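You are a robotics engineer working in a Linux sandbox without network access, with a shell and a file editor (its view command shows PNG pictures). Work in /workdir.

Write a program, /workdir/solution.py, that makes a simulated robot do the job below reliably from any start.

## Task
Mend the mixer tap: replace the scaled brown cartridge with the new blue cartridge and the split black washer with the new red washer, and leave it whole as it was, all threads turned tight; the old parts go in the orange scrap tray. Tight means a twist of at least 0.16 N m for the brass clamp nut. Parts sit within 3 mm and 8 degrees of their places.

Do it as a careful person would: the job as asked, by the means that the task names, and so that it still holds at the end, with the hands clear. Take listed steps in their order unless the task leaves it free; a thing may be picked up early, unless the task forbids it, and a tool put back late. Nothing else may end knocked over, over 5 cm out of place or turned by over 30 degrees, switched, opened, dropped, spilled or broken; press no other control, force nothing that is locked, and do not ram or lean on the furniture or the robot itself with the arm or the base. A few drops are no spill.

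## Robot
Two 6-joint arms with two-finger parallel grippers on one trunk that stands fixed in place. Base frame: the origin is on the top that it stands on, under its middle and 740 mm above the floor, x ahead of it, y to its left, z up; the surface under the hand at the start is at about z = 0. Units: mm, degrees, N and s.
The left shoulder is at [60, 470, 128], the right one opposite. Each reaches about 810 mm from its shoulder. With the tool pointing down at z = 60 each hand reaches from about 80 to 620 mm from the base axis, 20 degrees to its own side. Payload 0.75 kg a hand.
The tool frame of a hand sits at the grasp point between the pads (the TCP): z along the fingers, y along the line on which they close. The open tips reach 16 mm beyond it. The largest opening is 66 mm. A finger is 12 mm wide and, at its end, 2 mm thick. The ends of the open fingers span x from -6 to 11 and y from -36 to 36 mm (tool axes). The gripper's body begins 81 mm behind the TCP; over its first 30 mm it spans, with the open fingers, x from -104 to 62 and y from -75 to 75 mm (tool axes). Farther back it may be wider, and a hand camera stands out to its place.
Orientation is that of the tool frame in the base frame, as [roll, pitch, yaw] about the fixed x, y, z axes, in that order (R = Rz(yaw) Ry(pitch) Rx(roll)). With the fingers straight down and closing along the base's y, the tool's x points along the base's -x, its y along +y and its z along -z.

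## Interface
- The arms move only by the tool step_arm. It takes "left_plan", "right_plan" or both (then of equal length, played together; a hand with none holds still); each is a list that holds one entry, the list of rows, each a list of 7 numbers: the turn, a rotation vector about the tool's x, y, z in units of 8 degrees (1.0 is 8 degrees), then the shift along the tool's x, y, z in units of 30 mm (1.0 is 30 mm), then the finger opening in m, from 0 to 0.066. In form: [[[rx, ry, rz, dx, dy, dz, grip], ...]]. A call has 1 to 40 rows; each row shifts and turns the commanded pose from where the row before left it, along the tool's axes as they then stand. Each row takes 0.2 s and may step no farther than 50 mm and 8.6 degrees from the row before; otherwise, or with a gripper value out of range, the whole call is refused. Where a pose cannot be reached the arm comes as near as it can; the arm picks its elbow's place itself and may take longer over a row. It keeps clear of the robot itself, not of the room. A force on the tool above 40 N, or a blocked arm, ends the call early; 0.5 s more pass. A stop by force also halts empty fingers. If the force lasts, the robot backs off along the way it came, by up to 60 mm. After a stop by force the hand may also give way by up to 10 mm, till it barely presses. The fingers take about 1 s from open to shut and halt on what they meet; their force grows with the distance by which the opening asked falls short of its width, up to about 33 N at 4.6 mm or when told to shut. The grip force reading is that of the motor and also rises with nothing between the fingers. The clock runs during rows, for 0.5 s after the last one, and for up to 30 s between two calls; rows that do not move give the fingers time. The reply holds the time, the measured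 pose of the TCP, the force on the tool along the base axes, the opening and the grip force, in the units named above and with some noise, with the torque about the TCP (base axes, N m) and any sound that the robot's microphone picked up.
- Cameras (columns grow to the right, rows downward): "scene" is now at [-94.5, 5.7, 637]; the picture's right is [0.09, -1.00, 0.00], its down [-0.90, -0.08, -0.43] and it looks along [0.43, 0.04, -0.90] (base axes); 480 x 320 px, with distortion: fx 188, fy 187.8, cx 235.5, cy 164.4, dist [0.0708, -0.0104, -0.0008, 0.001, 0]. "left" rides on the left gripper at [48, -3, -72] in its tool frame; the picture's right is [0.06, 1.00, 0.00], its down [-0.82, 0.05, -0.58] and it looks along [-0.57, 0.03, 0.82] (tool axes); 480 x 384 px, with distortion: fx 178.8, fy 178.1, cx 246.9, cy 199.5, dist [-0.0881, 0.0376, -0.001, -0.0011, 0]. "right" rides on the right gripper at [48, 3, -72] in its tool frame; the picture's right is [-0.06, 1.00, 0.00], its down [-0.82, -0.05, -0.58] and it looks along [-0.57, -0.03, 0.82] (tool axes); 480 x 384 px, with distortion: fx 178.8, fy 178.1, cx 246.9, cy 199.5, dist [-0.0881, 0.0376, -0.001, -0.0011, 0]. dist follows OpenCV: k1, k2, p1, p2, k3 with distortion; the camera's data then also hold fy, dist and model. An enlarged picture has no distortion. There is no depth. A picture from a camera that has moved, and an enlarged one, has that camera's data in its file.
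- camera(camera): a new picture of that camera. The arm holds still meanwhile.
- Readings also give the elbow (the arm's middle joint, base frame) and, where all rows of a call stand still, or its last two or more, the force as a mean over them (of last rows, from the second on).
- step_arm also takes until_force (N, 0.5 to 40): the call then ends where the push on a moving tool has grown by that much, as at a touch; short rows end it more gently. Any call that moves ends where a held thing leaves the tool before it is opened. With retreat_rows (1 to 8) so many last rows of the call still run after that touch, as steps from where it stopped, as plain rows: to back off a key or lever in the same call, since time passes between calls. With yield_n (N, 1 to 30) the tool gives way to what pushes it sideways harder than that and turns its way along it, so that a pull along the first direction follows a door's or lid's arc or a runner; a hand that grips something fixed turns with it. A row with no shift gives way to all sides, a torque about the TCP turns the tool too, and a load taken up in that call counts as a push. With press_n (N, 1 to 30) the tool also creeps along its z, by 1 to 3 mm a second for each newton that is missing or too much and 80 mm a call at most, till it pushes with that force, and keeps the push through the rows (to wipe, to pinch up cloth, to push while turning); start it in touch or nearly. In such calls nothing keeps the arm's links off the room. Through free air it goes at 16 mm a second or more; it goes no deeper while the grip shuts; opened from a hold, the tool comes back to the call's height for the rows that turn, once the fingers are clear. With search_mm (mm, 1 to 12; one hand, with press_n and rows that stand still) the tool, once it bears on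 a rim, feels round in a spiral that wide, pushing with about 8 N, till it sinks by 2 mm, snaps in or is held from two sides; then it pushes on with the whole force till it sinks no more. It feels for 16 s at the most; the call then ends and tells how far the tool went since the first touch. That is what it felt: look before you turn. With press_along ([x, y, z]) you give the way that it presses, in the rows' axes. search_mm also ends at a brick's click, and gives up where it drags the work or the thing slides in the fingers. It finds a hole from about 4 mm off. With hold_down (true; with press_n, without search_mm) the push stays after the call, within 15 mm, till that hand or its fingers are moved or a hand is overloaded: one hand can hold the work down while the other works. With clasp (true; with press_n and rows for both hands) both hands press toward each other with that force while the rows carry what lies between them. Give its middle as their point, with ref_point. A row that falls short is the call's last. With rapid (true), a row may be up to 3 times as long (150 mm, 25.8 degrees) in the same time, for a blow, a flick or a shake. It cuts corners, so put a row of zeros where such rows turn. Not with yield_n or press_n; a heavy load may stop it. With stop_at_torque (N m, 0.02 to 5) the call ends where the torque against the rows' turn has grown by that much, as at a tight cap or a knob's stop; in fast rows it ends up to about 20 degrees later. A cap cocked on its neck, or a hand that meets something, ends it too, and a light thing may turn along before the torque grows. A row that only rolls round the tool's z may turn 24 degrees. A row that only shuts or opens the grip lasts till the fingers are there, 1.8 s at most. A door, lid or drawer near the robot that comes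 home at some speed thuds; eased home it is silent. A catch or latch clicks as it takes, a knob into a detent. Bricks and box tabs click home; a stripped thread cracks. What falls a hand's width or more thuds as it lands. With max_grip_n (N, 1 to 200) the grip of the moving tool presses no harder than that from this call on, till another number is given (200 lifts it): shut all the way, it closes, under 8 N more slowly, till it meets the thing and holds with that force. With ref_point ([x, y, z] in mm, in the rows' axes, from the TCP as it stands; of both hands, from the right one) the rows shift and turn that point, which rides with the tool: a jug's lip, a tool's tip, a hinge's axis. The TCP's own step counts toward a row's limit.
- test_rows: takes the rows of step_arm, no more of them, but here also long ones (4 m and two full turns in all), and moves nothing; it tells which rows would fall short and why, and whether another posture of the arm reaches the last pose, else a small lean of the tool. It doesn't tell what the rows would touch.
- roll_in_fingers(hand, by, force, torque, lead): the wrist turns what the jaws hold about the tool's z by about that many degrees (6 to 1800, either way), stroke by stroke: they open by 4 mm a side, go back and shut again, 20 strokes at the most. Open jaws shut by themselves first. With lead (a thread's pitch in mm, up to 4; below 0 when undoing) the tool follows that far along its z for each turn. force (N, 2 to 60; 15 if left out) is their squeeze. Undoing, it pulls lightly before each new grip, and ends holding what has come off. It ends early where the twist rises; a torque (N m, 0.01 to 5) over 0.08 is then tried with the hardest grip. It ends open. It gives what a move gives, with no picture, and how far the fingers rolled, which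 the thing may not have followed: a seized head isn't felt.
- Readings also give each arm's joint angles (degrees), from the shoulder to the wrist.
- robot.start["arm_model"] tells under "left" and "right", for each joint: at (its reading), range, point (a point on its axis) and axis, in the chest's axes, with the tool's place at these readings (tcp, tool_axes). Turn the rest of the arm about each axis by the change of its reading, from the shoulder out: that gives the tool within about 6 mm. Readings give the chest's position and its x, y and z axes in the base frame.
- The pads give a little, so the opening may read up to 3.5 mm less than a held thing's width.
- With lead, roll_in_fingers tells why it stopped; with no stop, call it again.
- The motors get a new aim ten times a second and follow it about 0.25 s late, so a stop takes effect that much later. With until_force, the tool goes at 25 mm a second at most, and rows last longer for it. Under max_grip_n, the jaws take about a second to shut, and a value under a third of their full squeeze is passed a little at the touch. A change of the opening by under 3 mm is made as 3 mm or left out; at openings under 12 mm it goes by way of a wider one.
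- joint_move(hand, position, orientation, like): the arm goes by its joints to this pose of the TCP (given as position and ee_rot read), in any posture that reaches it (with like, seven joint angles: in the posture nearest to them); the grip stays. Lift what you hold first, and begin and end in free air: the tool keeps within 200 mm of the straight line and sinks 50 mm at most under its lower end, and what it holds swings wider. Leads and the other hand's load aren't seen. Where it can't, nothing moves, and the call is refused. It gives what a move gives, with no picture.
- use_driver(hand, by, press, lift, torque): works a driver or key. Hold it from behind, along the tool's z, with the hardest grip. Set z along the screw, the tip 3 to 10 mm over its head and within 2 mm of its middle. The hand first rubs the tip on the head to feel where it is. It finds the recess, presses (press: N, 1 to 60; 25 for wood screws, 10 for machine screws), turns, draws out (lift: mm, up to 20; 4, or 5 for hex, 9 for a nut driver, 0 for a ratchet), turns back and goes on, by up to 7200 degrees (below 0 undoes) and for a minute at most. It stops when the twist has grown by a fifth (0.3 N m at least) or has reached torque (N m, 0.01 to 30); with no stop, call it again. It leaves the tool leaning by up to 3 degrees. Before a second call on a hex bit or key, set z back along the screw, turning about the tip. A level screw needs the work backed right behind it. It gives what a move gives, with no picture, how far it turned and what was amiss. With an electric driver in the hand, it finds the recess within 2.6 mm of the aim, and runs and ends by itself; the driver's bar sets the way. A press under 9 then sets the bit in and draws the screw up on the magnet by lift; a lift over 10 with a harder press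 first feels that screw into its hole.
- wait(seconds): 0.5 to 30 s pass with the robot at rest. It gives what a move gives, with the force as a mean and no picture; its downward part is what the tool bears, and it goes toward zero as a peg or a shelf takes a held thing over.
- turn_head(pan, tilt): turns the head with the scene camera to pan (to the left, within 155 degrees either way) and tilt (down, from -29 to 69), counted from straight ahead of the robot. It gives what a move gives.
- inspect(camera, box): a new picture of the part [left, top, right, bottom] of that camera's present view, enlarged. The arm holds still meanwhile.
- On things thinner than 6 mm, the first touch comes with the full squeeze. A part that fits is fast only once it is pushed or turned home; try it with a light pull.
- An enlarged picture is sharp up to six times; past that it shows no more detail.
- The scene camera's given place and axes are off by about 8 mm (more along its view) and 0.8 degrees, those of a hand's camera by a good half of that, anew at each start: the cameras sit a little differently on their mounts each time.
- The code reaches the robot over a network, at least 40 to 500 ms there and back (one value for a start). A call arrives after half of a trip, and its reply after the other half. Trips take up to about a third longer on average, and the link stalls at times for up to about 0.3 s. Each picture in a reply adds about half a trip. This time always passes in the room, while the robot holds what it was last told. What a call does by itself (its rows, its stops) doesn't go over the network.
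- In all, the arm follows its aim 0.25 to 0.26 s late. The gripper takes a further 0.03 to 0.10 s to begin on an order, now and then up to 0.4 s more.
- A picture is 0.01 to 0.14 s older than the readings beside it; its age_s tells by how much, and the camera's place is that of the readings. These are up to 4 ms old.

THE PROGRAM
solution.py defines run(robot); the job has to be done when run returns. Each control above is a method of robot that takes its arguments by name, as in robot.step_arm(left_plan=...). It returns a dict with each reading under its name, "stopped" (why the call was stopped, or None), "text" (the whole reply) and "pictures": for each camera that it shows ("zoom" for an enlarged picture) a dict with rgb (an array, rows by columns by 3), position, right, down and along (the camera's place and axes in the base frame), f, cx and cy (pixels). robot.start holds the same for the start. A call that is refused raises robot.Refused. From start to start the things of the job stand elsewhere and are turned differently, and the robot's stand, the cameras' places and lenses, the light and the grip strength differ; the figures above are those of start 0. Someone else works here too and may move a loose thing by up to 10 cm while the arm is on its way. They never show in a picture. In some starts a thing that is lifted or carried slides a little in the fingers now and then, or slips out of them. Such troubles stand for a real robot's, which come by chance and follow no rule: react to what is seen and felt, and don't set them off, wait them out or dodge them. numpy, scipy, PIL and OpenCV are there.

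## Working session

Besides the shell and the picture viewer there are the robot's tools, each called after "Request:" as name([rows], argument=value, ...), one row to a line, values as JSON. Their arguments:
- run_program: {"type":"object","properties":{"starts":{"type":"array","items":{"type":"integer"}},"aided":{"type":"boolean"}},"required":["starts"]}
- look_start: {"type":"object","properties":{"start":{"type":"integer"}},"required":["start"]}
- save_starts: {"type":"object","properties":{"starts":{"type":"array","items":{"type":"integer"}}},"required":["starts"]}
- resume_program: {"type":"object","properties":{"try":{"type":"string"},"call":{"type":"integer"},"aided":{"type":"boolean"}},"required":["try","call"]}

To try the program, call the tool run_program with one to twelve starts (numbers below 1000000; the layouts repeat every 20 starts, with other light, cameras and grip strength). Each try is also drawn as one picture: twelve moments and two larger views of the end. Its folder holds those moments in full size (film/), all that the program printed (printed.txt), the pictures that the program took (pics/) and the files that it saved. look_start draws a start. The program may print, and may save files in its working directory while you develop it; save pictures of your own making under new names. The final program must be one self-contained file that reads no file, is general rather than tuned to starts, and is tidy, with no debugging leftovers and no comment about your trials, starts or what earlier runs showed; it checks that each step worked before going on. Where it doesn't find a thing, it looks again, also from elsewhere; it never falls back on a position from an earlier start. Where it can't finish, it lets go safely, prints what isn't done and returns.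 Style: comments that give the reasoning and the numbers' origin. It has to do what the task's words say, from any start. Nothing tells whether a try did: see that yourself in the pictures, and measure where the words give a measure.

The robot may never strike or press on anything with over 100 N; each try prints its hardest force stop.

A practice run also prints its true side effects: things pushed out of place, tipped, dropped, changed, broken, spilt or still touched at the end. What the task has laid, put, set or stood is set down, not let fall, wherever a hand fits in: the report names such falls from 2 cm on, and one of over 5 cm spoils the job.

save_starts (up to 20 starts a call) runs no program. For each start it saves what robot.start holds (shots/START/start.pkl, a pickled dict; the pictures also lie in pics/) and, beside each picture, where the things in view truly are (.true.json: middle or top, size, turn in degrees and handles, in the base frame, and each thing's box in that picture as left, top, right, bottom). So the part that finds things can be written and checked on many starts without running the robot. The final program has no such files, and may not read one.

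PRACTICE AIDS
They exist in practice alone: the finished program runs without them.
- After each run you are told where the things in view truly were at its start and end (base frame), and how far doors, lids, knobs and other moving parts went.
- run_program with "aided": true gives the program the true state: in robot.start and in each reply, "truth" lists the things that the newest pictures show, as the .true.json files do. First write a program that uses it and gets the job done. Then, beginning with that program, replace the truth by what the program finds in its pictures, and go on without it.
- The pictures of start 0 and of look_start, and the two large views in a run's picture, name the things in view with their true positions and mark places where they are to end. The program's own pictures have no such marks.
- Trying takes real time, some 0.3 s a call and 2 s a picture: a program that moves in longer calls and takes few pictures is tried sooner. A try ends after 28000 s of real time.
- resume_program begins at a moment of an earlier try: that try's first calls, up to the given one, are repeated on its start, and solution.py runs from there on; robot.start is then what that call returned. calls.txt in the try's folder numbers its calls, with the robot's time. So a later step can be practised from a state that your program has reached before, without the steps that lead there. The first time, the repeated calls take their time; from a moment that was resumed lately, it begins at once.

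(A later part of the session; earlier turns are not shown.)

View /tmp/m.png

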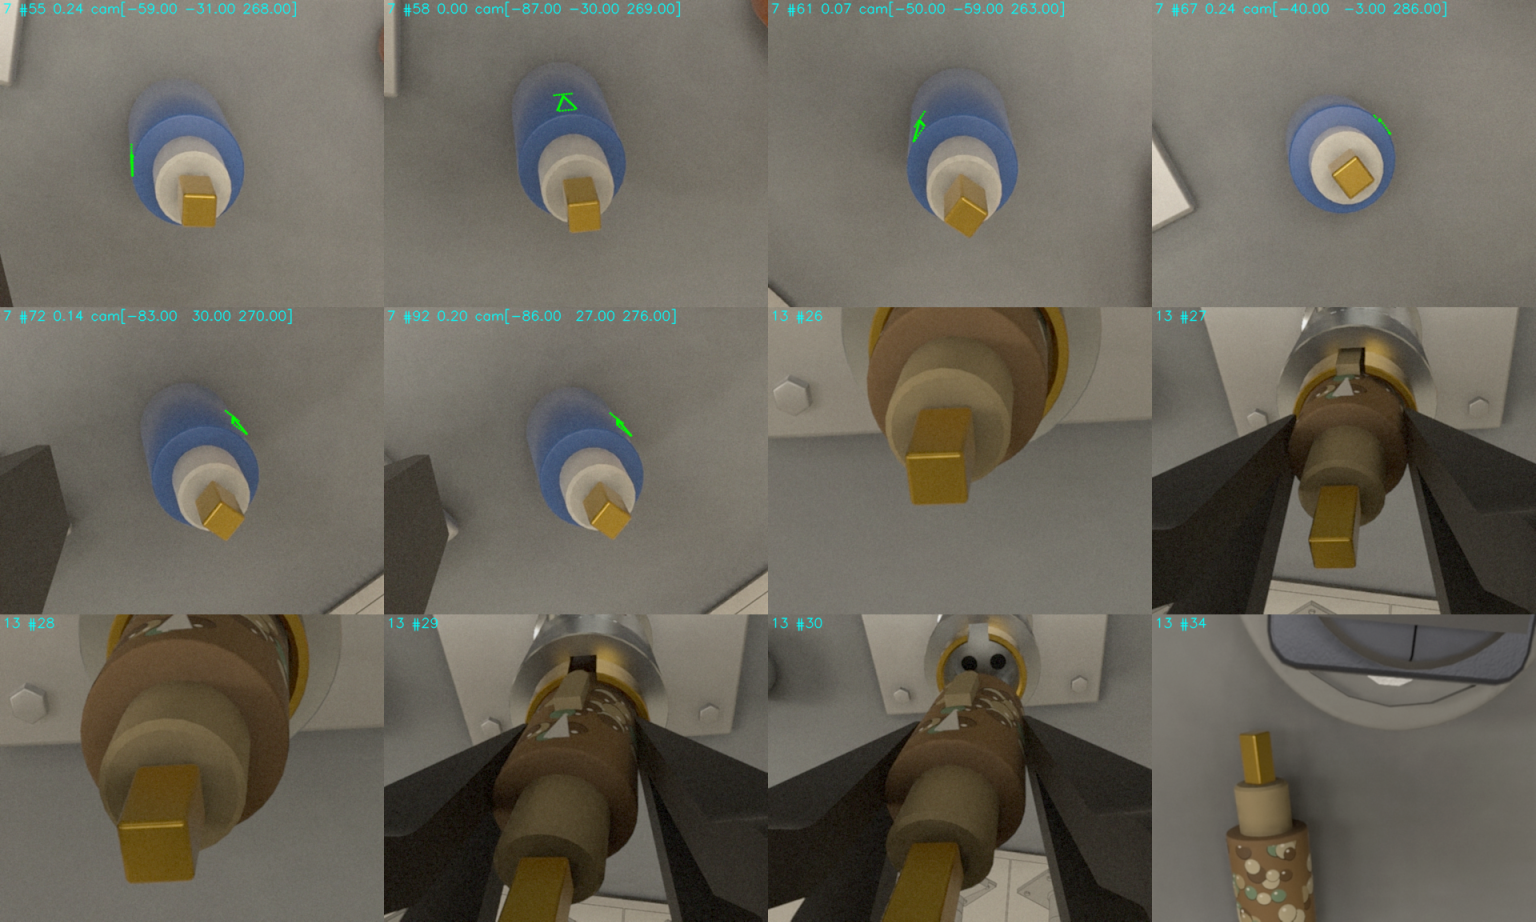

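View /workdir/runs/031_start12/film.png

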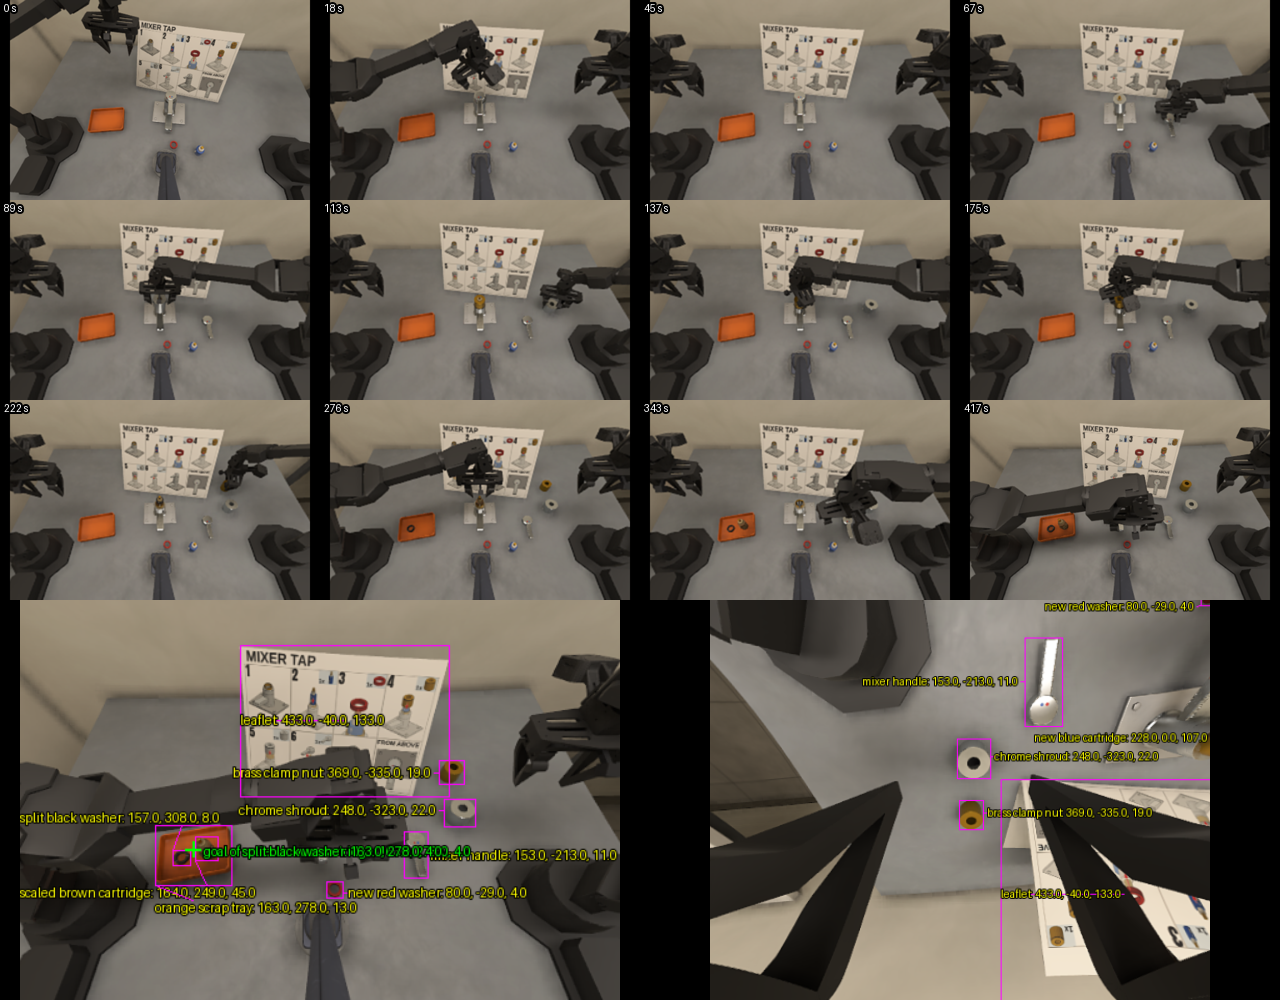

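```bash
cd /workdir && ls && wc -l s*.py dev.py && cat s1_arm.py
```

```text
__pycache__
a2.py
b1.py
b2.py
b3.py
body.py
dev.py
devlog.py
dims.py
dv.py
ed.py
final.py
lg.sh
lib1.py
mk.sh
mont.py
off.py
old
ov.py
pics
pre.py
runs
s1_arm.py
s2_view.py
s3_parts.py
s4_room.py
s5_bench.py
s6_job.py
shots
sl.sh
solution.py
start0
t1.py
t2.py
tr.sh
   249 s1_arm.py
   296 s2_view.py
   105 s3_parts.py
    67 s4_room.py
   354 s5_bench.py
   301 s6_job.py
  1473 solution.py
    88 dev.py
  2933 total
import cv2
import numpy as np
from scipy.ndimage import map_coordinates
from scipy.optimize import least_squares
from scipy.spatial import cKDTree
from scipy.spatial.transform import Rotation

# Lengths are in mm, angles in degrees, forces in N and torques in N m throughout.
UP = np.array([0.0, 0.0, 1.0])
FINGERS_DOWN = np.diag([-1.0, 1.0, -1.0])
TIP = 16.0                                    # the fingertips reach this far beyond the TCP
PAD_X = 4.0                                   # the middle of the fingertips along the tool's x
WIDE = 66.0                                   # largest opening
FIRM = 200                                    # this limit on the grip force lifts it


class Trouble(Exception):
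    """A step did not work."""


class Lost(Trouble):
    """What the hand held is no longer in it."""


def turn(vector):
    return Rotation.from_rotvec(vector, degrees=True).as_matrix()


def angles(matrix):
    return Rotation.from_matrix(matrix).as_rotvec(degrees=True)


def spin(yaw):
    return turn(UP * yaw)


def upright(yaw):
    """Tool axes with the fingers straight down, turned by yaw about the vertical."""
    return spin(yaw) @ FINGERS_DOWN


def heading(matrix):
    return np.degrees(np.arctan2(matrix[1, 0] - matrix[0, 1], matrix[0, 0] + matrix[1, 1]))


def wrap(angle):
    return (angle + 180.0) % 360.0 - 180.0


def at_height(point, z):
    return np.array([point[0], point[1], z], float)


# ---------------------------------------------------------------------------------------------
# The arms
# ---------------------------------------------------------------------------------------------

class Arm:
    """One arm, steered in joint space so that its friction and softness can be allowed for.

    Places are kept as the motors read them, which is repeatable to about 0.5 mm. The axes of the
    hand are corrected by `skew` (offsets of the three wrist joints) and the camera's seat on the
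    hand by `eye_R` and `eye_p`; all are measured with the hand camera before the work begins.
    """

    JOINTS = [0, 1, 3, 4, 5, 6]               # the readings list a seventh joint that never moves
    PLAY = np.array([0.2, 0.78, 0.28, 0.17, 0.22, 0.25])   # by which friction makes a joint trail
    STIFFNESS = np.array([43.0, 265.0, 227.0, 10.0, 37.0, 10.0])   # of the joints, N m per radian
    NEAR_ENOUGH = np.array([0.03, 0.03, 0.04, 0.1, 0.1, 0.15])     # about 0.3 mm at the fingertips
    HAND = 200.0                              # from the wrist to the TCP
    STRETCH = 597.0                           # shoulder to wrist; the arm is straight at 606
    ROLL_LIMIT = 168.0                        # the last joint ends at 175

    def __init__(self, robot, side):
        self.robot, self.side = robot, side
        start = robot.start
        model, chest = start["arm_model"][side], np.array(start["chest position"])
        self.model_q = np.array(model["at"])[self.JOINTS]
        self.points = np.array(model["point"])[self.JOINTS] + chest
        self.axes = np.array(model["axis"])[self.JOINTS]
        self.axes /= np.linalg.norm(self.axes, axis=1)[:, None]
        self.model_p = np.array(model["tcp"]) + chest
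        self.model_R = Rotation.from_matrix(np.array(model["tool_axes"]).T).as_matrix()
        self.shoulder = self.points[1]
        self.way = self.axes[0][2]            # the left arm counts its turns the other way round
        self.skew = np.zeros(6)
        self.snaps = 0                        # how often a push fit was heard to snap home
        self.read(start)
        self.aim = self.q.copy()              # the joint command, as far as it can be known
        self.grip, self.squeeze = WIDE, FIRM
        self.holding = None
        self.lens = start["pictures"][side]
        self.lens_R = self.read_R.T @ camera_axes(self.lens)
        self.lens_p = np.array([47.4, -2.7 * np.sign(self.shoulder[1]), -71.3])
        # Pictures and readings place the hand up to 1 mm apart, always the same way.
        self.lens_shift = np.array(self.lens["position"]) - self.read_R @ self.lens_p - self.p
        self.eye_R, self.eye_p = self.lens_R, self.lens_p

    def chain(self, q):
        """TCP, tool axes and Jacobian (per degree) at the joint readings q."""
        R, shift, axes, points = np.eye(3), np.zeros(3), [], []
        for step, axis, point in zip(turn(self.axes * (q - self.model_q)[:, None]),
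                                     self.axes, self.points):
            axes.append(R @ axis)
            points.append(R @ point + shift)
            shift = shift + R @ (point - step @ point)
            R = R @ step
        p, axes = R @ self.model_p + shift, np.array(axes)
        return p, R @ self.model_R, np.r_[np.radians(np.cross(axes, p - np.array(points))).T, axes.T]

    def joints_for(self, p, R, q, skew):
        for _ in range(40):
            here, _, jacobian = self.chain(q)
            error = np.r_[p - here, angles(R @ self.chain(q + skew)[1].T)]
            if np.abs(error).max() < 0.005:
                break
            step = np.linalg.solve(jacobian, error)
            q = q + step * min(1.0, 15.0 / np.abs(step).max())
        return np.r_[q[:5], wrap(q[5])]

    def note_pose(self, p, read_R, rough_q):
        self.p, self.read_R = p, read_R
        self.q = self.joints_for(p, read_R, rough_q, 0.0)
        self.R = self.chain(self.q + self.skew)[1]
        self.pose = Pose(p, self.R)
        self.yaw = heading(self.R @ FINGERS_DOWN)

    def read(self, reply):
        side = self.side
        self.note_pose(np.array(reply[side + "_position"], float),
                       Rotation.from_euler("xyz", reply[side + "_ee_rot"], degrees=True).as_matrix(),
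                       np.array(reply[side + "_joint angles"], float)[self.JOINTS])
        self.force = np.array(reply[side + "_force"], float)
        self.twist = reply[side + "_moment"][2]
        self.opening = reply[side + "_opening"]
        self.stopped = reply["stopped"]
        self.snaps += any("snap" in line for line in reply["text"].splitlines() if "heard" in line)

    def overreach(self, p, R=FINGERS_DOWN):
        """By how much the wrist would have to lie too far from the shoulder (below 0: in reach)."""
        axis = (self.read_R @ self.R.T @ R)[:, 2]
        return np.linalg.norm(p - self.HAND * axis - self.shoulder) - self.STRETCH

    def in_reach(self, p, R):
        """R, leant away from the shoulder by as little as it takes to reach p."""
        across = np.cross(p - self.shoulder, UP)
        step = turn(0.25 * across / np.linalg.norm(across))
        for _ in range(160):
            if self.overreach(p, R) <= 0:
                return R
            R = step @ R
        raise Trouble("a place is out of the %s arm's reach" % self.side)

    def roll_at(self, p, yaw):
        """Reading of the last joint with the fingers down over p, turned by yaw."""
        bearing = np.degrees(np.arctan2(p[1] - self.shoulder[1], p[0] - self.shoulder[0]))
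        return wrap((bearing - yaw) * self.way - self.skew[5])

    def send(self, rows, **options):
        """Plays rows; a stop leaves the command where the arm has got to."""
        while rows:
            self.read(self.robot.step_arm(**{self.side + "_plan": [rows[:40]]}, **options))
            rows = rows[40:]
            if self.stopped:
                self.aim = self.q.copy()
                break
        if self.holding and self.opening < self.holding.least_width:
            part, self.holding = self.holding, None
            part.pose, part.sure = Pose(at_height(self.p, 0)), False
            raise Lost("the %s slipped out of the fingers" % part.name)

    def rows_to(self, q, pace):
        """Rows along the straight line from the present command to the joint command q."""
        (p, R, _), (end, end_R, _) = self.chain(self.aim), self.chain(q)
        # The hand turns the way that the last joint's range allows, which may be the long way.
        rough = (q[0] - self.aim[0] - q[5] + self.aim[5]) * self.way
        swing = rough + wrap(heading(end_R @ R.T) - rough)
        lean, first = angles(spin(-swing) @ end_R @ R.T), R
        count = int(max(np.linalg.norm(end - p) / pace, (abs(swing) + np.linalg.norm(lean)) / 8)) + 1
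        rows = []
        for k in range(1, count + 1):
            next_R = spin(swing * k / count) @ turn(lean * k / count) @ first
            rows.append([*(angles(R.T @ next_R) / 8), *(R.T @ (end - p) / count / 30),
                         self.grip / 1000])
            R = next_R
        return [[float(value) for value in row] for row in rows]

    def still(self, count):
        return [[0.0] * 6 + [self.grip / 1000]] * count

    def move(self, p, yaw=None, pace=30.0, push=None, dare=0.85):
        """One straight move, pace mm a row. yaw is a heading or a full set of tool axes.

        Each joint that has to turn is commanded further by its play. With push (the hand touches
        something) it is also commanded further by what that downward force bends it, so that the
        hand presses straight and does not tip.
        """
        p = np.array(p, float)
        yaw = self.R if yaw is None else yaw
        R = self.in_reach(p, upright(yaw) if np.ndim(yaw) == 0 else yaw)
        before = self.q
        seed = np.r_[before[:5], before[5] + wrap(self.yaw - heading(R @ FINGERS_DOWN)) * self.way]
        goal = self.joints_for(p, R, seed, self.skew)
        jacobian = self.chain(goal)[2]
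        lag = np.clip(self.aim - before, -self.PLAY, self.PLAY)
        rate = np.linalg.solve(jacobian, np.r_[p - self.p, angles(R @ self.R.T)])
        rate[5] = goal[5] - before[5]
        way = np.sign(rate)
        needed = np.maximum(np.abs(goal - before), np.abs(rate)) > self.NEAR_ENOUGH
        aim = np.where(needed, goal + way * np.maximum(way * lag, dare * self.PLAY), before + lag)
        if push:
            aim = aim - np.degrees(np.degrees(jacobian[2]) / 1000 * push / self.STIFFNESS)
        rows = self.rows_to(aim, pace) + self.still(0 if push is None else 1)
        self.aim = aim
        self.send(rows)
        if push is None:
            if self.stopped:
                raise Trouble("the %s arm was stopped on its way" % self.side)
            # In free air whatever exceeds the play is sag, so the believed command drops it.
            gone = self.q - before
            sliding = (np.abs(gone) > 0.4 * self.PLAY) & (gone * way > 0)
            self.aim = self.q + np.where(sliding, way * self.PLAY,
                                         np.clip(aim - self.q, -self.PLAY, self.PLAY))

    def settle(self, p, yaw=None, within=0.6, pace=30.0):
        """Moves until the hand is that near p sideways; the height may be off 2.5 times as much."""
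        yaw = self.R if yaw is None else yaw
        R = self.in_reach(p, upright(yaw) if np.ndim(yaw) == 0 else yaw)
        for attempt in range(10):
            off = np.abs((self.p - p) * [1, 1, 0.4]).max()
            if off < within and np.abs(angles(R @ self.R.T)).max() < 0.3 + within / 3:
                return
            self.move(p, R, pace, dare=0.85 if attempt == 0 else 0.55)

    def fingers(self, opening, force=None):
        """Opens or shuts. The command first comes back to where the hand is, or it would creep on."""
        rows = self.rows_to(self.q, 10.0)
        self.aim, self.grip, self.squeeze = self.q.copy(), opening, force or self.squeeze
        self.send(rows + self.still(2), max_grip_n=self.squeeze)

    def look(self, points=None):
        """An enlarged picture of these points, or the camera's whole view."""
        box = frame(self.lens, self.R @ self.eye_R, self.p + self.R @ self.eye_p, points)
        picture = self.robot.inspect(camera=self.side, box=box)["pictures"]["zoom"]
        read_R = camera_axes(picture) @ self.lens_R.T   # the picture tells where the hand is by now
        self.note_pose(np.array(picture["position"]) - read_R @ self.lens_p - self.lens_shift, read_R, self.q)
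        return View(picture, self.R @ self.eye_R, self.p + self.R @ self.eye_p, self)
```

```bash
cd /workdir && cat s2_view.py s3_parts.py
```

```text
# ---------------------------------------------------------------------------------------------
# Seeing: outlines of known shapes are fitted to the edges in a picture
# ---------------------------------------------------------------------------------------------

def camera_axes(picture):
    axes = np.array([picture["right"], picture["down"], picture["along"]], float).T
    return Rotation.from_matrix(axes).as_matrix()


def frame(lens, R, p, points):
    """The box of a camera's view that holds the points, in that view's proportions."""
    height, width = lens["rgb"].shape[:2]
    if points is None:
        return [0, 0, width, height]
    local = (np.asarray(points, float) - p) @ R
    flat = local[:, :2] / np.maximum(local[:, 2:], 10.0)
    r2 = np.minimum((flat ** 2).sum(1, keepdims=True), 2.0)
    flat = flat * (1 + lens["dist"][0] * r2 + lens["dist"][1] * r2 ** 2)
    size = np.array([width, height], float)
    pixels = np.clip(flat * lens["f"] + [lens["cx"], lens["cy"]], 0, size)
    part = size * np.clip((np.ptp(pixels, axis=0) / size).max(), 1 / 6, 1)   # sharp up to 6 times
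    corner = np.clip((pixels.min(0) + pixels.max(0) - part) / 2, 0, size - part)
    return [int(value) for value in np.r_[corner, corner + part]]


def block(centre, half, low, high):
    return np.array([[centre[0] + x, centre[1] + y, z]
                     for x in (-half, half) for y in (-half, half) for z in (low, high)])


# Weights of red, green and blue that make a colour stand out from grey.
TINTS = {"red": (1.0, -1.0, 0.0), "blue": (-1.0, 0.0, 1.0), "brass": (0.5, 0.5, -1.0),
         "orange": (1.0, 0.0, -1.0)}


class View:
    """An enlarged picture (these have no distortion) with its camera's axes R and place p."""

    def __init__(self, picture, R, p, arm=None):
        self.rgb = picture["rgb"].astype(np.float32)
        self.f, self.centre = picture["f"], np.array([picture["cx"], picture["cy"]])
        self.R, self.p = R, p
        self.size = np.array(self.rgb.shape[1::-1])
        self.hand = None if arm is None else (arm.p, arm.R, arm.opening, arm.q)
        self.layers = {}

    def project(self, points):
        local = (points - self.p) @ self.R
        return self.centre + self.f * local[..., :2] / np.maximum(local[..., 2:], 1.0)

    def rays(self, pixels):
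        flat = (np.atleast_2d(pixels) - self.centre) / self.f
        return np.c_[flat, np.ones(len(flat))] @ self.R.T

    def on_level(self, pixels, z):
        rays = self.rays(pixels)
        return self.p + rays * ((z - self.p[2]) / rays[:, 2:])

    def scale(self, point):
        """Pixels per mm at a point."""
        return self.f / max((point - self.p) @ self.R[:, 2], 10.0)

    def layer(self, tint, blur=1.0):
        """How much of a tint each pixel has, whatever the light; grey is 0.

        "light", "dark" and "any" (an edge of either sense) go by the logarithm of the brightness.
        """
        if (tint, blur) not in self.layers:
            rgb = cv2.GaussianBlur(self.rgb, (0, 0), 0.8)
            if tint in TINTS:
                # Most of any picture is grey table or steel, which gives the colour of the light.
                cast = np.median((rgb / (rgb.mean(2, keepdims=True) + 1)).reshape(-1, 3)[::7], 0)
                rgb = rgb / np.clip(cast, 0.8, 1.2)
                value = rgb @ np.float32(TINTS[tint]) / (rgb.mean(2) * 2 + 25)
            else:
                value = np.log(rgb.mean(2) + 15) * (-0.6 if tint == "dark" else 0.6)
            self.layers[tint, blur] = cv2.GaussianBlur(value.astype(np.float32), (0, 0), blur)
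        return self.layers[tint, blur]

    def sample(self, layer, pixels):
        return map_coordinates(layer, [pixels[..., 1], pixels[..., 0]], order=1, mode="nearest")

    def shows(self, points):
        """Which points lie in the picture and not behind a finger."""
        pixels = self.project(points)
        seen = ((pixels > 3) & (pixels < self.size - 4)).all(1)
        if self.hand is not None:
            p, R, opening, _ = self.hand
            along = np.linspace(0, 1, 60)[:, None, None]
            x, y, z = np.moveaxis((points + along * (self.p - points) - p) @ R, -1, 0)
            back, out = TIP + 2 - z, np.abs(y) - opening / 2
            # A finger is a wedge that widens backwards from its tip.
            seen &= ~((back > 0) & (np.abs(x - PAD_X) < 7 + 0.4 * back)
                      & (out > 0.8) & (out < 5 + 0.6 * back)).any(0)
        return seen

    def blobs(self, tint, level, least):
        """(middle, area, pixels) of each patch of a tint that has at least so many pixels."""
        layer = self.layer(tint, 0.5)
        count, labels, stats, middles = cv2.connectedComponentsWithStats(
            (layer > np.median(layer) + level).astype(np.uint8))
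        return [(middles[k], stats[k, 4], np.argwhere(labels == k)[:, ::-1])
                for k in range(1, count) if stats[k, 4] >= least]


def oval(radius, stretch=(1, 1), middle=(0, 0)):
    """Corners of a circle, about 1 mm apart; a radius below 0 runs the other way, for a bore."""
    turns = np.linspace(0, 2 * np.pi, max(48, int(6 * abs(radius))), False) * np.sign(radius)
    return np.c_[np.cos(turns), np.sin(turns), 0 * turns] * [*stretch, 1] * abs(radius) + [*middle, 0]


def oblong(half_x, half_y, count):
    corners = np.array([[1, -1, 0], [1, 1, 0], [-1, 1, 0], [-1, -1, 0]]) * [half_x, half_y, 0]
    return np.concatenate([np.linspace(a, b, count, False)
                           for a, b in zip(corners, np.roll(corners, -1, 0))])


class Shape:
    """The edges of a thing in its own frame: origin under its axis, x to its front, z up.

    walls: (ring, low, high, tint, crease). The rims and flanks that bound the tint are used, and
        where crease names a tint also the fold between the top and the wall that is in view.
    lines: (from, to, outward, tint).
    solids: (bore radius, radius, low, high), whatever may hide an edge.
    """

    def __init__(self, walls=(), lines=(), solids=(), spacing=1.2):
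        self.walls, self.lines, self.solids, self.spacing = walls, lines, solids, spacing

    def outline(self, eye):
        """Points, tangents, outward directions and tints of the edges that are seen from eye."""
        found = []

        def add(points, tangents, outward, tint):
            found.append((points, np.broadcast_to(tangents, points.shape),
                          np.broadcast_to(outward, points.shape), np.full(len(points), tint, "U6")))

        def line(a, b, outward, tint):
            a, b = np.array(a, float), np.array(b, float)
            count = max(3, int(np.linalg.norm(b - a) / self.spacing))
            add(a + ((np.arange(count) + 0.5) / count)[:, None] * (b - a), b - a, outward, tint)

        for ring, low, high, tint, crease in self.walls:
            along = np.roll(ring, -1, 0) - ring
            rim, out = ring + along / 2, np.cross(along, UP)
            facing = ((eye - rim) * out).sum(1) > 0
            add(rim[~facing] + UP * high, along[~facing], out[~facing], tint)
            if crease:
                add(rim[facing] + UP * high, along[facing], out[facing], crease)
            if high > low:
                add(rim[facing] + UP * low, along[facing], out[facing], tint)
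                for k in np.flatnonzero(facing != np.roll(facing, 1)):
                    line(ring[k] + UP * low, ring[k] + UP * high, out[k] + out[k - 1], tint)
        for a, b, outward, tint in self.lines:
            line(a, b, np.array(outward, float), tint)
        points, tangents, outward, tints = (np.concatenate(part) for part in zip(*found))
        sight = (eye - points) / np.linalg.norm(eye - points, axis=1)[:, None]
        path = points + np.arange(1.0, 130.0, 1.0)[:, None, None] * sight
        across, height = np.hypot(path[..., 0], path[..., 1]), path[..., 2]
        seen = np.ones(len(points), bool)
        for bore, radius, low, high in self.solids:
            seen &= ~((across >= bore + 0.3 * (bore > 0)) & (across < radius - 0.3)
                      & (height > low + 0.3) & (height < high - 0.3)).any(0)
        return points[seen], tangents[seen], outward[seen], tints[seen]


class Pose:
    """Where a thing is. match is the share of its outline that was found there."""

    def __init__(self, p, R=None, match=0.0):
        self.p, self.R, self.match = np.array(p, float), np.eye(3) if R is None else R, match

    def __call__(self, points):
        return self.p + np.asarray(points, float) @ self.R.T

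    def __matmul__(self, inner):
        return Pose(self(inner.p), self.R @ inner.R, inner.match)

    def sees(self, other):
        """The other pose in this one's frame."""
        return Pose((other.p - self.p) @ self.R, self.R.T @ other.R, other.match)

    def raised(self, z):
        return Pose(self.p + UP * z, self.R, self.match)

    def swung(self, vector, point):
        """Turned by a rotation vector about a point."""
        return Pose(point + turn(vector) @ (self.p - point), turn(vector) @ self.R)

    def plumb(self, z):
        """The upright pose whose axis meets this one's at the height z."""
        return Pose(self([0, 0, z]) - UP * z, spin(self.yaw), self.match)

    @property
    def yaw(self):
        return heading(self.R)

    @property
    def tilt(self):
        return np.degrees(np.arccos(np.clip(self.R[2, 2], -1, 1)))


def visible_edges(view, shape, pose):
    """A shape's edge points (in its own frame), with pixels, outward normals and tints."""
    points, tangents, outward, tints = shape.outline((view.p - pose.p) @ pose.R)
    pixels = view.project(pose(points))
    along = view.project(pose(points + 0.01 * tangents)) - pixels
    normals = along[:, ::-1] * [1, -1] / (np.linalg.norm(along, axis=1)[:, None] + 1e-12)
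    normals *= np.sign(((view.project(pose(points + 0.01 * outward)) - pixels) * normals).sum(1))[:, None]
    seen = view.shows(pose(points))
    return points[seen], pixels[seen], normals[seen], tints[seen]


def contrast(view, pixels, normals, tints, blur, gap):
    """How much the tint falls outwards across each edge point; pixels is (..., points, 2)."""
    result = np.zeros(pixels.shape[:-1], np.float32)
    for tint in set(tints):
        own, layer = tints == tint, view.layer(tint, blur)
        here, step = pixels[..., own, :], normals[own] * gap
        fall = view.sample(layer, here - step) - view.sample(layer, here + step)
        result[..., own] = np.abs(fall) if tint == "any" else fall
    return result


def variants(pose, yaws=(0,), heights=(0,)):
    """The pose turned about its own axis, and shifted along it."""
    return [Pose(pose([0, 0, z]), pose.R @ spin(yaw)) for yaw in yaws for z in heights]


def search(view, shape, guesses, reach, doubts=0.0):
    """The pose within reach of a guess, sideways, at which the outline stands out best."""
    scale = view.scale(guesses[0].p)
    step = max(reach / 22, 1.2 / scale, reach / 4 if len(guesses) > 25 else 0)
    grid = np.arange(-int(reach / step), int(reach / step) + 1) * step
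    shifts = np.array([[x, y, 0] for x in grid for y in grid if np.hypot(x, y) <= reach])
    blur = round(max(1.0, 0.6 * step * scale), 1)
    best = Pose(guesses[0].p, guesses[0].R, -1.0)
    for guess, doubt in zip(guesses, np.broadcast_to(doubts, len(guesses))):
        points, _, normals, tints = visible_edges(view, shape, guess)
        if len(points) < 10:
            continue
        some = slice(None, None, len(points) // 130 + 1)
        pixels = view.project(guess(points[some]) + shifts[:, None])
        fall = contrast(view, pixels, normals[some], tints[some], blur, blur)
        score = (np.sign(fall) * np.sqrt(np.minimum(np.abs(fall) / 0.12, 1))).mean(1)
        if score.max() - doubt > best.match:
            best = Pose(guess.p + shifts[score.argmax()], guess.R, score.max() - doubt)
    return best


def fit(view, shape, pose, shift, tilt, yaw=0.01, about=None, start=None, reaches=(2.5, 1.2, 0.6, 0.5)):
    """Draws the outline from start (or pose) onto the nearest edges, looking less far each round.

    shift, tilt and yaw say how far pose is expected to be off, in the frame `about`. A seventh
    unknown is by how many pixels the blur of the picture makes a tinted thing look larger.
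    """
    spread = np.r_[np.broadcast_to(shift, 3), np.broadcast_to(tilt, 2), yaw, 0.7]
    middle = pose(shape.outline((view.p - pose.p) @ pose.R)[0].mean(0))
    about, scale = about or Pose(middle), view.scale(middle)

    def moved(change):
        swung = pose.swung(about.R @ (change * spread)[3:6], about.p)
        return Pose(swung.p + about.R @ (change * spread)[:3], swung.R)

    change, match = np.zeros(7), 0.0
    if start is not None:
        change[3:6] = angles(start.R @ pose.R.T) @ about.R / spread[3:6]
        change[:3] = (start.p - moved(change).p) @ about.R / spread[:3]
    for reach in reaches:
        points, pixels, normals, tints = visible_edges(view, shape, moved(change))
        span = max(reach * scale, 2.0)
        steps = np.arange(-span - 0.5, span + 0.75, 0.5)
        fall = contrast(view, pixels + steps[:, None, None] * normals, normals, tints, 0.6, 1.2)
        peak = np.clip((fall * (1 - 0.4 * (steps[:, None] / span) ** 2)).argmax(0), 1, len(steps) - 2)
        before, top, after = (fall[peak + k, np.arange(len(points))] for k in (-1, 0, 1))
        offset = steps[peak] + np.clip(0.25 * (before - after)
                                       / np.minimum(before - 2 * top + after, -1e-6), -1, 1)
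        clear = (top > 0.02) & (np.abs(offset) < span)
        if clear.sum() < 10:
            return Pose(pose.p, pose.R)
        edge, weight = (pixels + offset[:, None] * normals)[clear], np.minimum(top[clear] / 0.08, 1)
        soft, bloat = max(0.7, span / 4), spread[6] * (tints[clear] != "any")

        def misfit(trial):
            return ((view.project(moved(trial)(points[clear])) - edge) * normals[clear]).sum(1) + trial[6] * bloat

        def cost(trial):
            off = misfit(trial)
            return np.r_[np.sign(off) * soft * np.sqrt(weight * np.log1p((off / soft) ** 2)), 2 * trial]

        change = least_squares(cost, change, method="lm", xtol=1e-4, ftol=1e-4).x
        match = (np.abs(misfit(change)) < max(1.0, 0.3 * scale)).sum() / len(points)
    result = moved(change)
    result.match = match
    return result

# ---------------------------------------------------------------------------------------------
# The things of the job
# ---------------------------------------------------------------------------------------------

def finger_shape():
    """The open fingertips as the hand camera sees them, in the tool frame."""
    lines = []
    for side in (-1, 1):
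        y = side * WIDE / 2
        lines += [((8.1, y, TIP), (0.3, y, TIP), (0, -side, 0), "dark"),
                  ((-1.4, y + side * 0.2, 14), (-13.8, y + side * 3.6, -20), (-1, -side, 0), "dark"),
                  ((9.5, y + side * 2.9, 14), (13.5, y + side * 11.5, -6), (1, 0, 0), "dark")]
    return Shape(lines=lines, spacing=0.7)


def washer_shape(tint, opening=WIDE):
    """A ring that the fingers squash grows a quarter as much the other way."""
    squash = max(0.0, 1 - (opening + 0.4) / 32)
    walls = [(oval(radius, (1 + squash / 4, 1 - squash)), 0.7, 7.1, tint, None) for radius in (16, -10.1)]
    return Shape(walls, solids=[(10.1 * (1 + squash / 4), 16 * (1 - squash), 0.7, 7.1)])


def cartridge_shape(body, bare=0.0):
    """A cartridge with a body of this tint that is covered up to the height bare."""
    walls = [(oblong(3.8, 3.8, 8), 66.4, 81.6, "brass", "brass"),
             (oval(9.45), 50.3 if bare < 50 else 65.4, 65.4, "any", None)]
    if bare < 50:
        walls.append((oval(14.75), bare, 50, body, None))
    return Shape(walls, solids=[(0, 14.75, 0, 50), (0, 9.45, 50, 65.6), (0, 4.1, 65, 82)])


def cap_shape(radius, height, tint, crease):
    return Shape([(oval(radius), 0, height - 0.55, tint, crease),
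                  (oval(10.2), height, height, "any", "any")], solids=[(0, radius, 0, height - 0.55)])


FINGERS = finger_shape()
# The chrome handle has no sure edges but those of its two dots; blue is to the left of its front.
DOT_X, DOT_Y = 7.4, 4.0
HANDLE = Shape([(oval(2.42, middle=(DOT_X, DOT_Y)), 21, 21, "blue", "blue"),
                (oval(2.42, middle=(DOT_X, -DOT_Y)), 21, 21, "red", "red")])
STEM = Shape([(oblong(3.8, 3.8, 8), 81.6, 81.6, "brass", "brass")])
# The pale arrow over the cartridge's rib and the root of that rib, which stand out from the blue.
MARK = Shape(lines=[((15, 2.6 * y, 44.5), (15, 0, 32.5), (0, -y, 0), "blue") for y in (-1, 1)]
             + [((15, -y, z), (15, y, z), (0, 0, -1), "blue") for y, z in ((2.4, 44.8), (2.8, 31))],
             solids=[(0, 15, 0, 50)], spacing=0.7)
# The threaded neck of the tap, in the tap's frame.
NECK = Shape([(oval(18.1), 97.5, 97.5, "brass", None)], solids=[])
TRAY = Shape([(oblong(75, 55, 40), 24, 24, "orange", None)])
# The leaflet stands as a tent; its frame lies at the middle of its front foot.
LEAFLET = Shape(lines=[((0, -210, 0), (0, 210, 0), (1, 0, 0), "light")]
                + [((0, 210 * y, 0), (-55, 210 * y, 150), (0, y, 0), "light") for y in (-1, 1)], spacing=5)


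class Part:
    """A loose thing: its size, the height of its foot in the tap and how it is gripped.

    tips is how far above its foot the fingertips take it, and twists by how much the camera's side
    of the hand may be turned from its front (None if it is round). cue is what gives it away from
    afar: a tint, how much of it, at what height, and the least and largest area in mm2.
    """

    def __init__(self, name, shape, radius, height, seat, tips, cue, squeeze=FIRM, twists=None, lever=0):
        self.name, self.shape, self.radius, self.height, self.seat = name, shape, radius, height, seat
        self.tips, self.cue, self.squeeze, self.twists = tips, cue, squeeze, twists
        self.least_width = radius * (1.6 if squeeze == FIRM else 1.2)
        self.cloud = np.concatenate([pillar(radius, height)] + [slab(radius, lever, 12, height)] * (lever > 0))
        self.pose = None                      # where it stands, on the table or in the tray
        self.sure = True                      # False once it has fallen
        self.held = None                      # its pose in the tool frame
        self.on_tap = False


def pillar(radius, height):
    ring = oval(radius)[::6]
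    return np.concatenate([ring + UP * z for z in np.linspace(0, height, int(height / 10) + 2)])


def slab(start, end, half, height):
    """Points on the top of a box, and half way up its sides."""
    x, y = (np.linspace(a, b, int((b - a) / 10) + 2) for a, b in ((start, end), (-half, half)))
    return np.array([[a, b, z] for a in x for b in y for z in (height / 2, height)])


def dot_pairs(view, z):
    """Pixels of each blue dot that has a red one beside it, if they lie on the level z."""
    area = (2.4 * view.scale(view.on_level(view.size / 2, z)[0])) ** 2
    blue, red = ([middle for middle, size, _ in view.blobs(tint, level, 0.4 * area) if size < 9 * area]
                 for tint, level in (("blue", 0.08), ("red", 0.12)))
    return [np.array([a, b]) for a in blue for b in red
            if 6 < np.linalg.norm(np.diff(view.on_level([a, b], z), axis=0)) < 10.5]


def squared_up(view, pose):
    """A cartridge's pose, turned by up to 45 degrees to agree with the square top of its stem."""
    stem = search(view, STEM, variants(pose, range(-42, 45, 6)), 2.0)
    return Pose(pose.p, fit(view, STEM, stem, 1, 0.01, 5, pose, reaches=(0.8, 0.5, 0.5)).R, pose.match)


def under_dots(blue, red, depth):
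    """The pose of a handle, or of the tap, whose origin is that far under these dots."""
    R = spin(np.degrees(np.arctan2(red[0] - blue[0], blue[1] - red[1])))
    return Pose((blue + red) / 2 - R @ [DOT_X, 0, depth], R)
```

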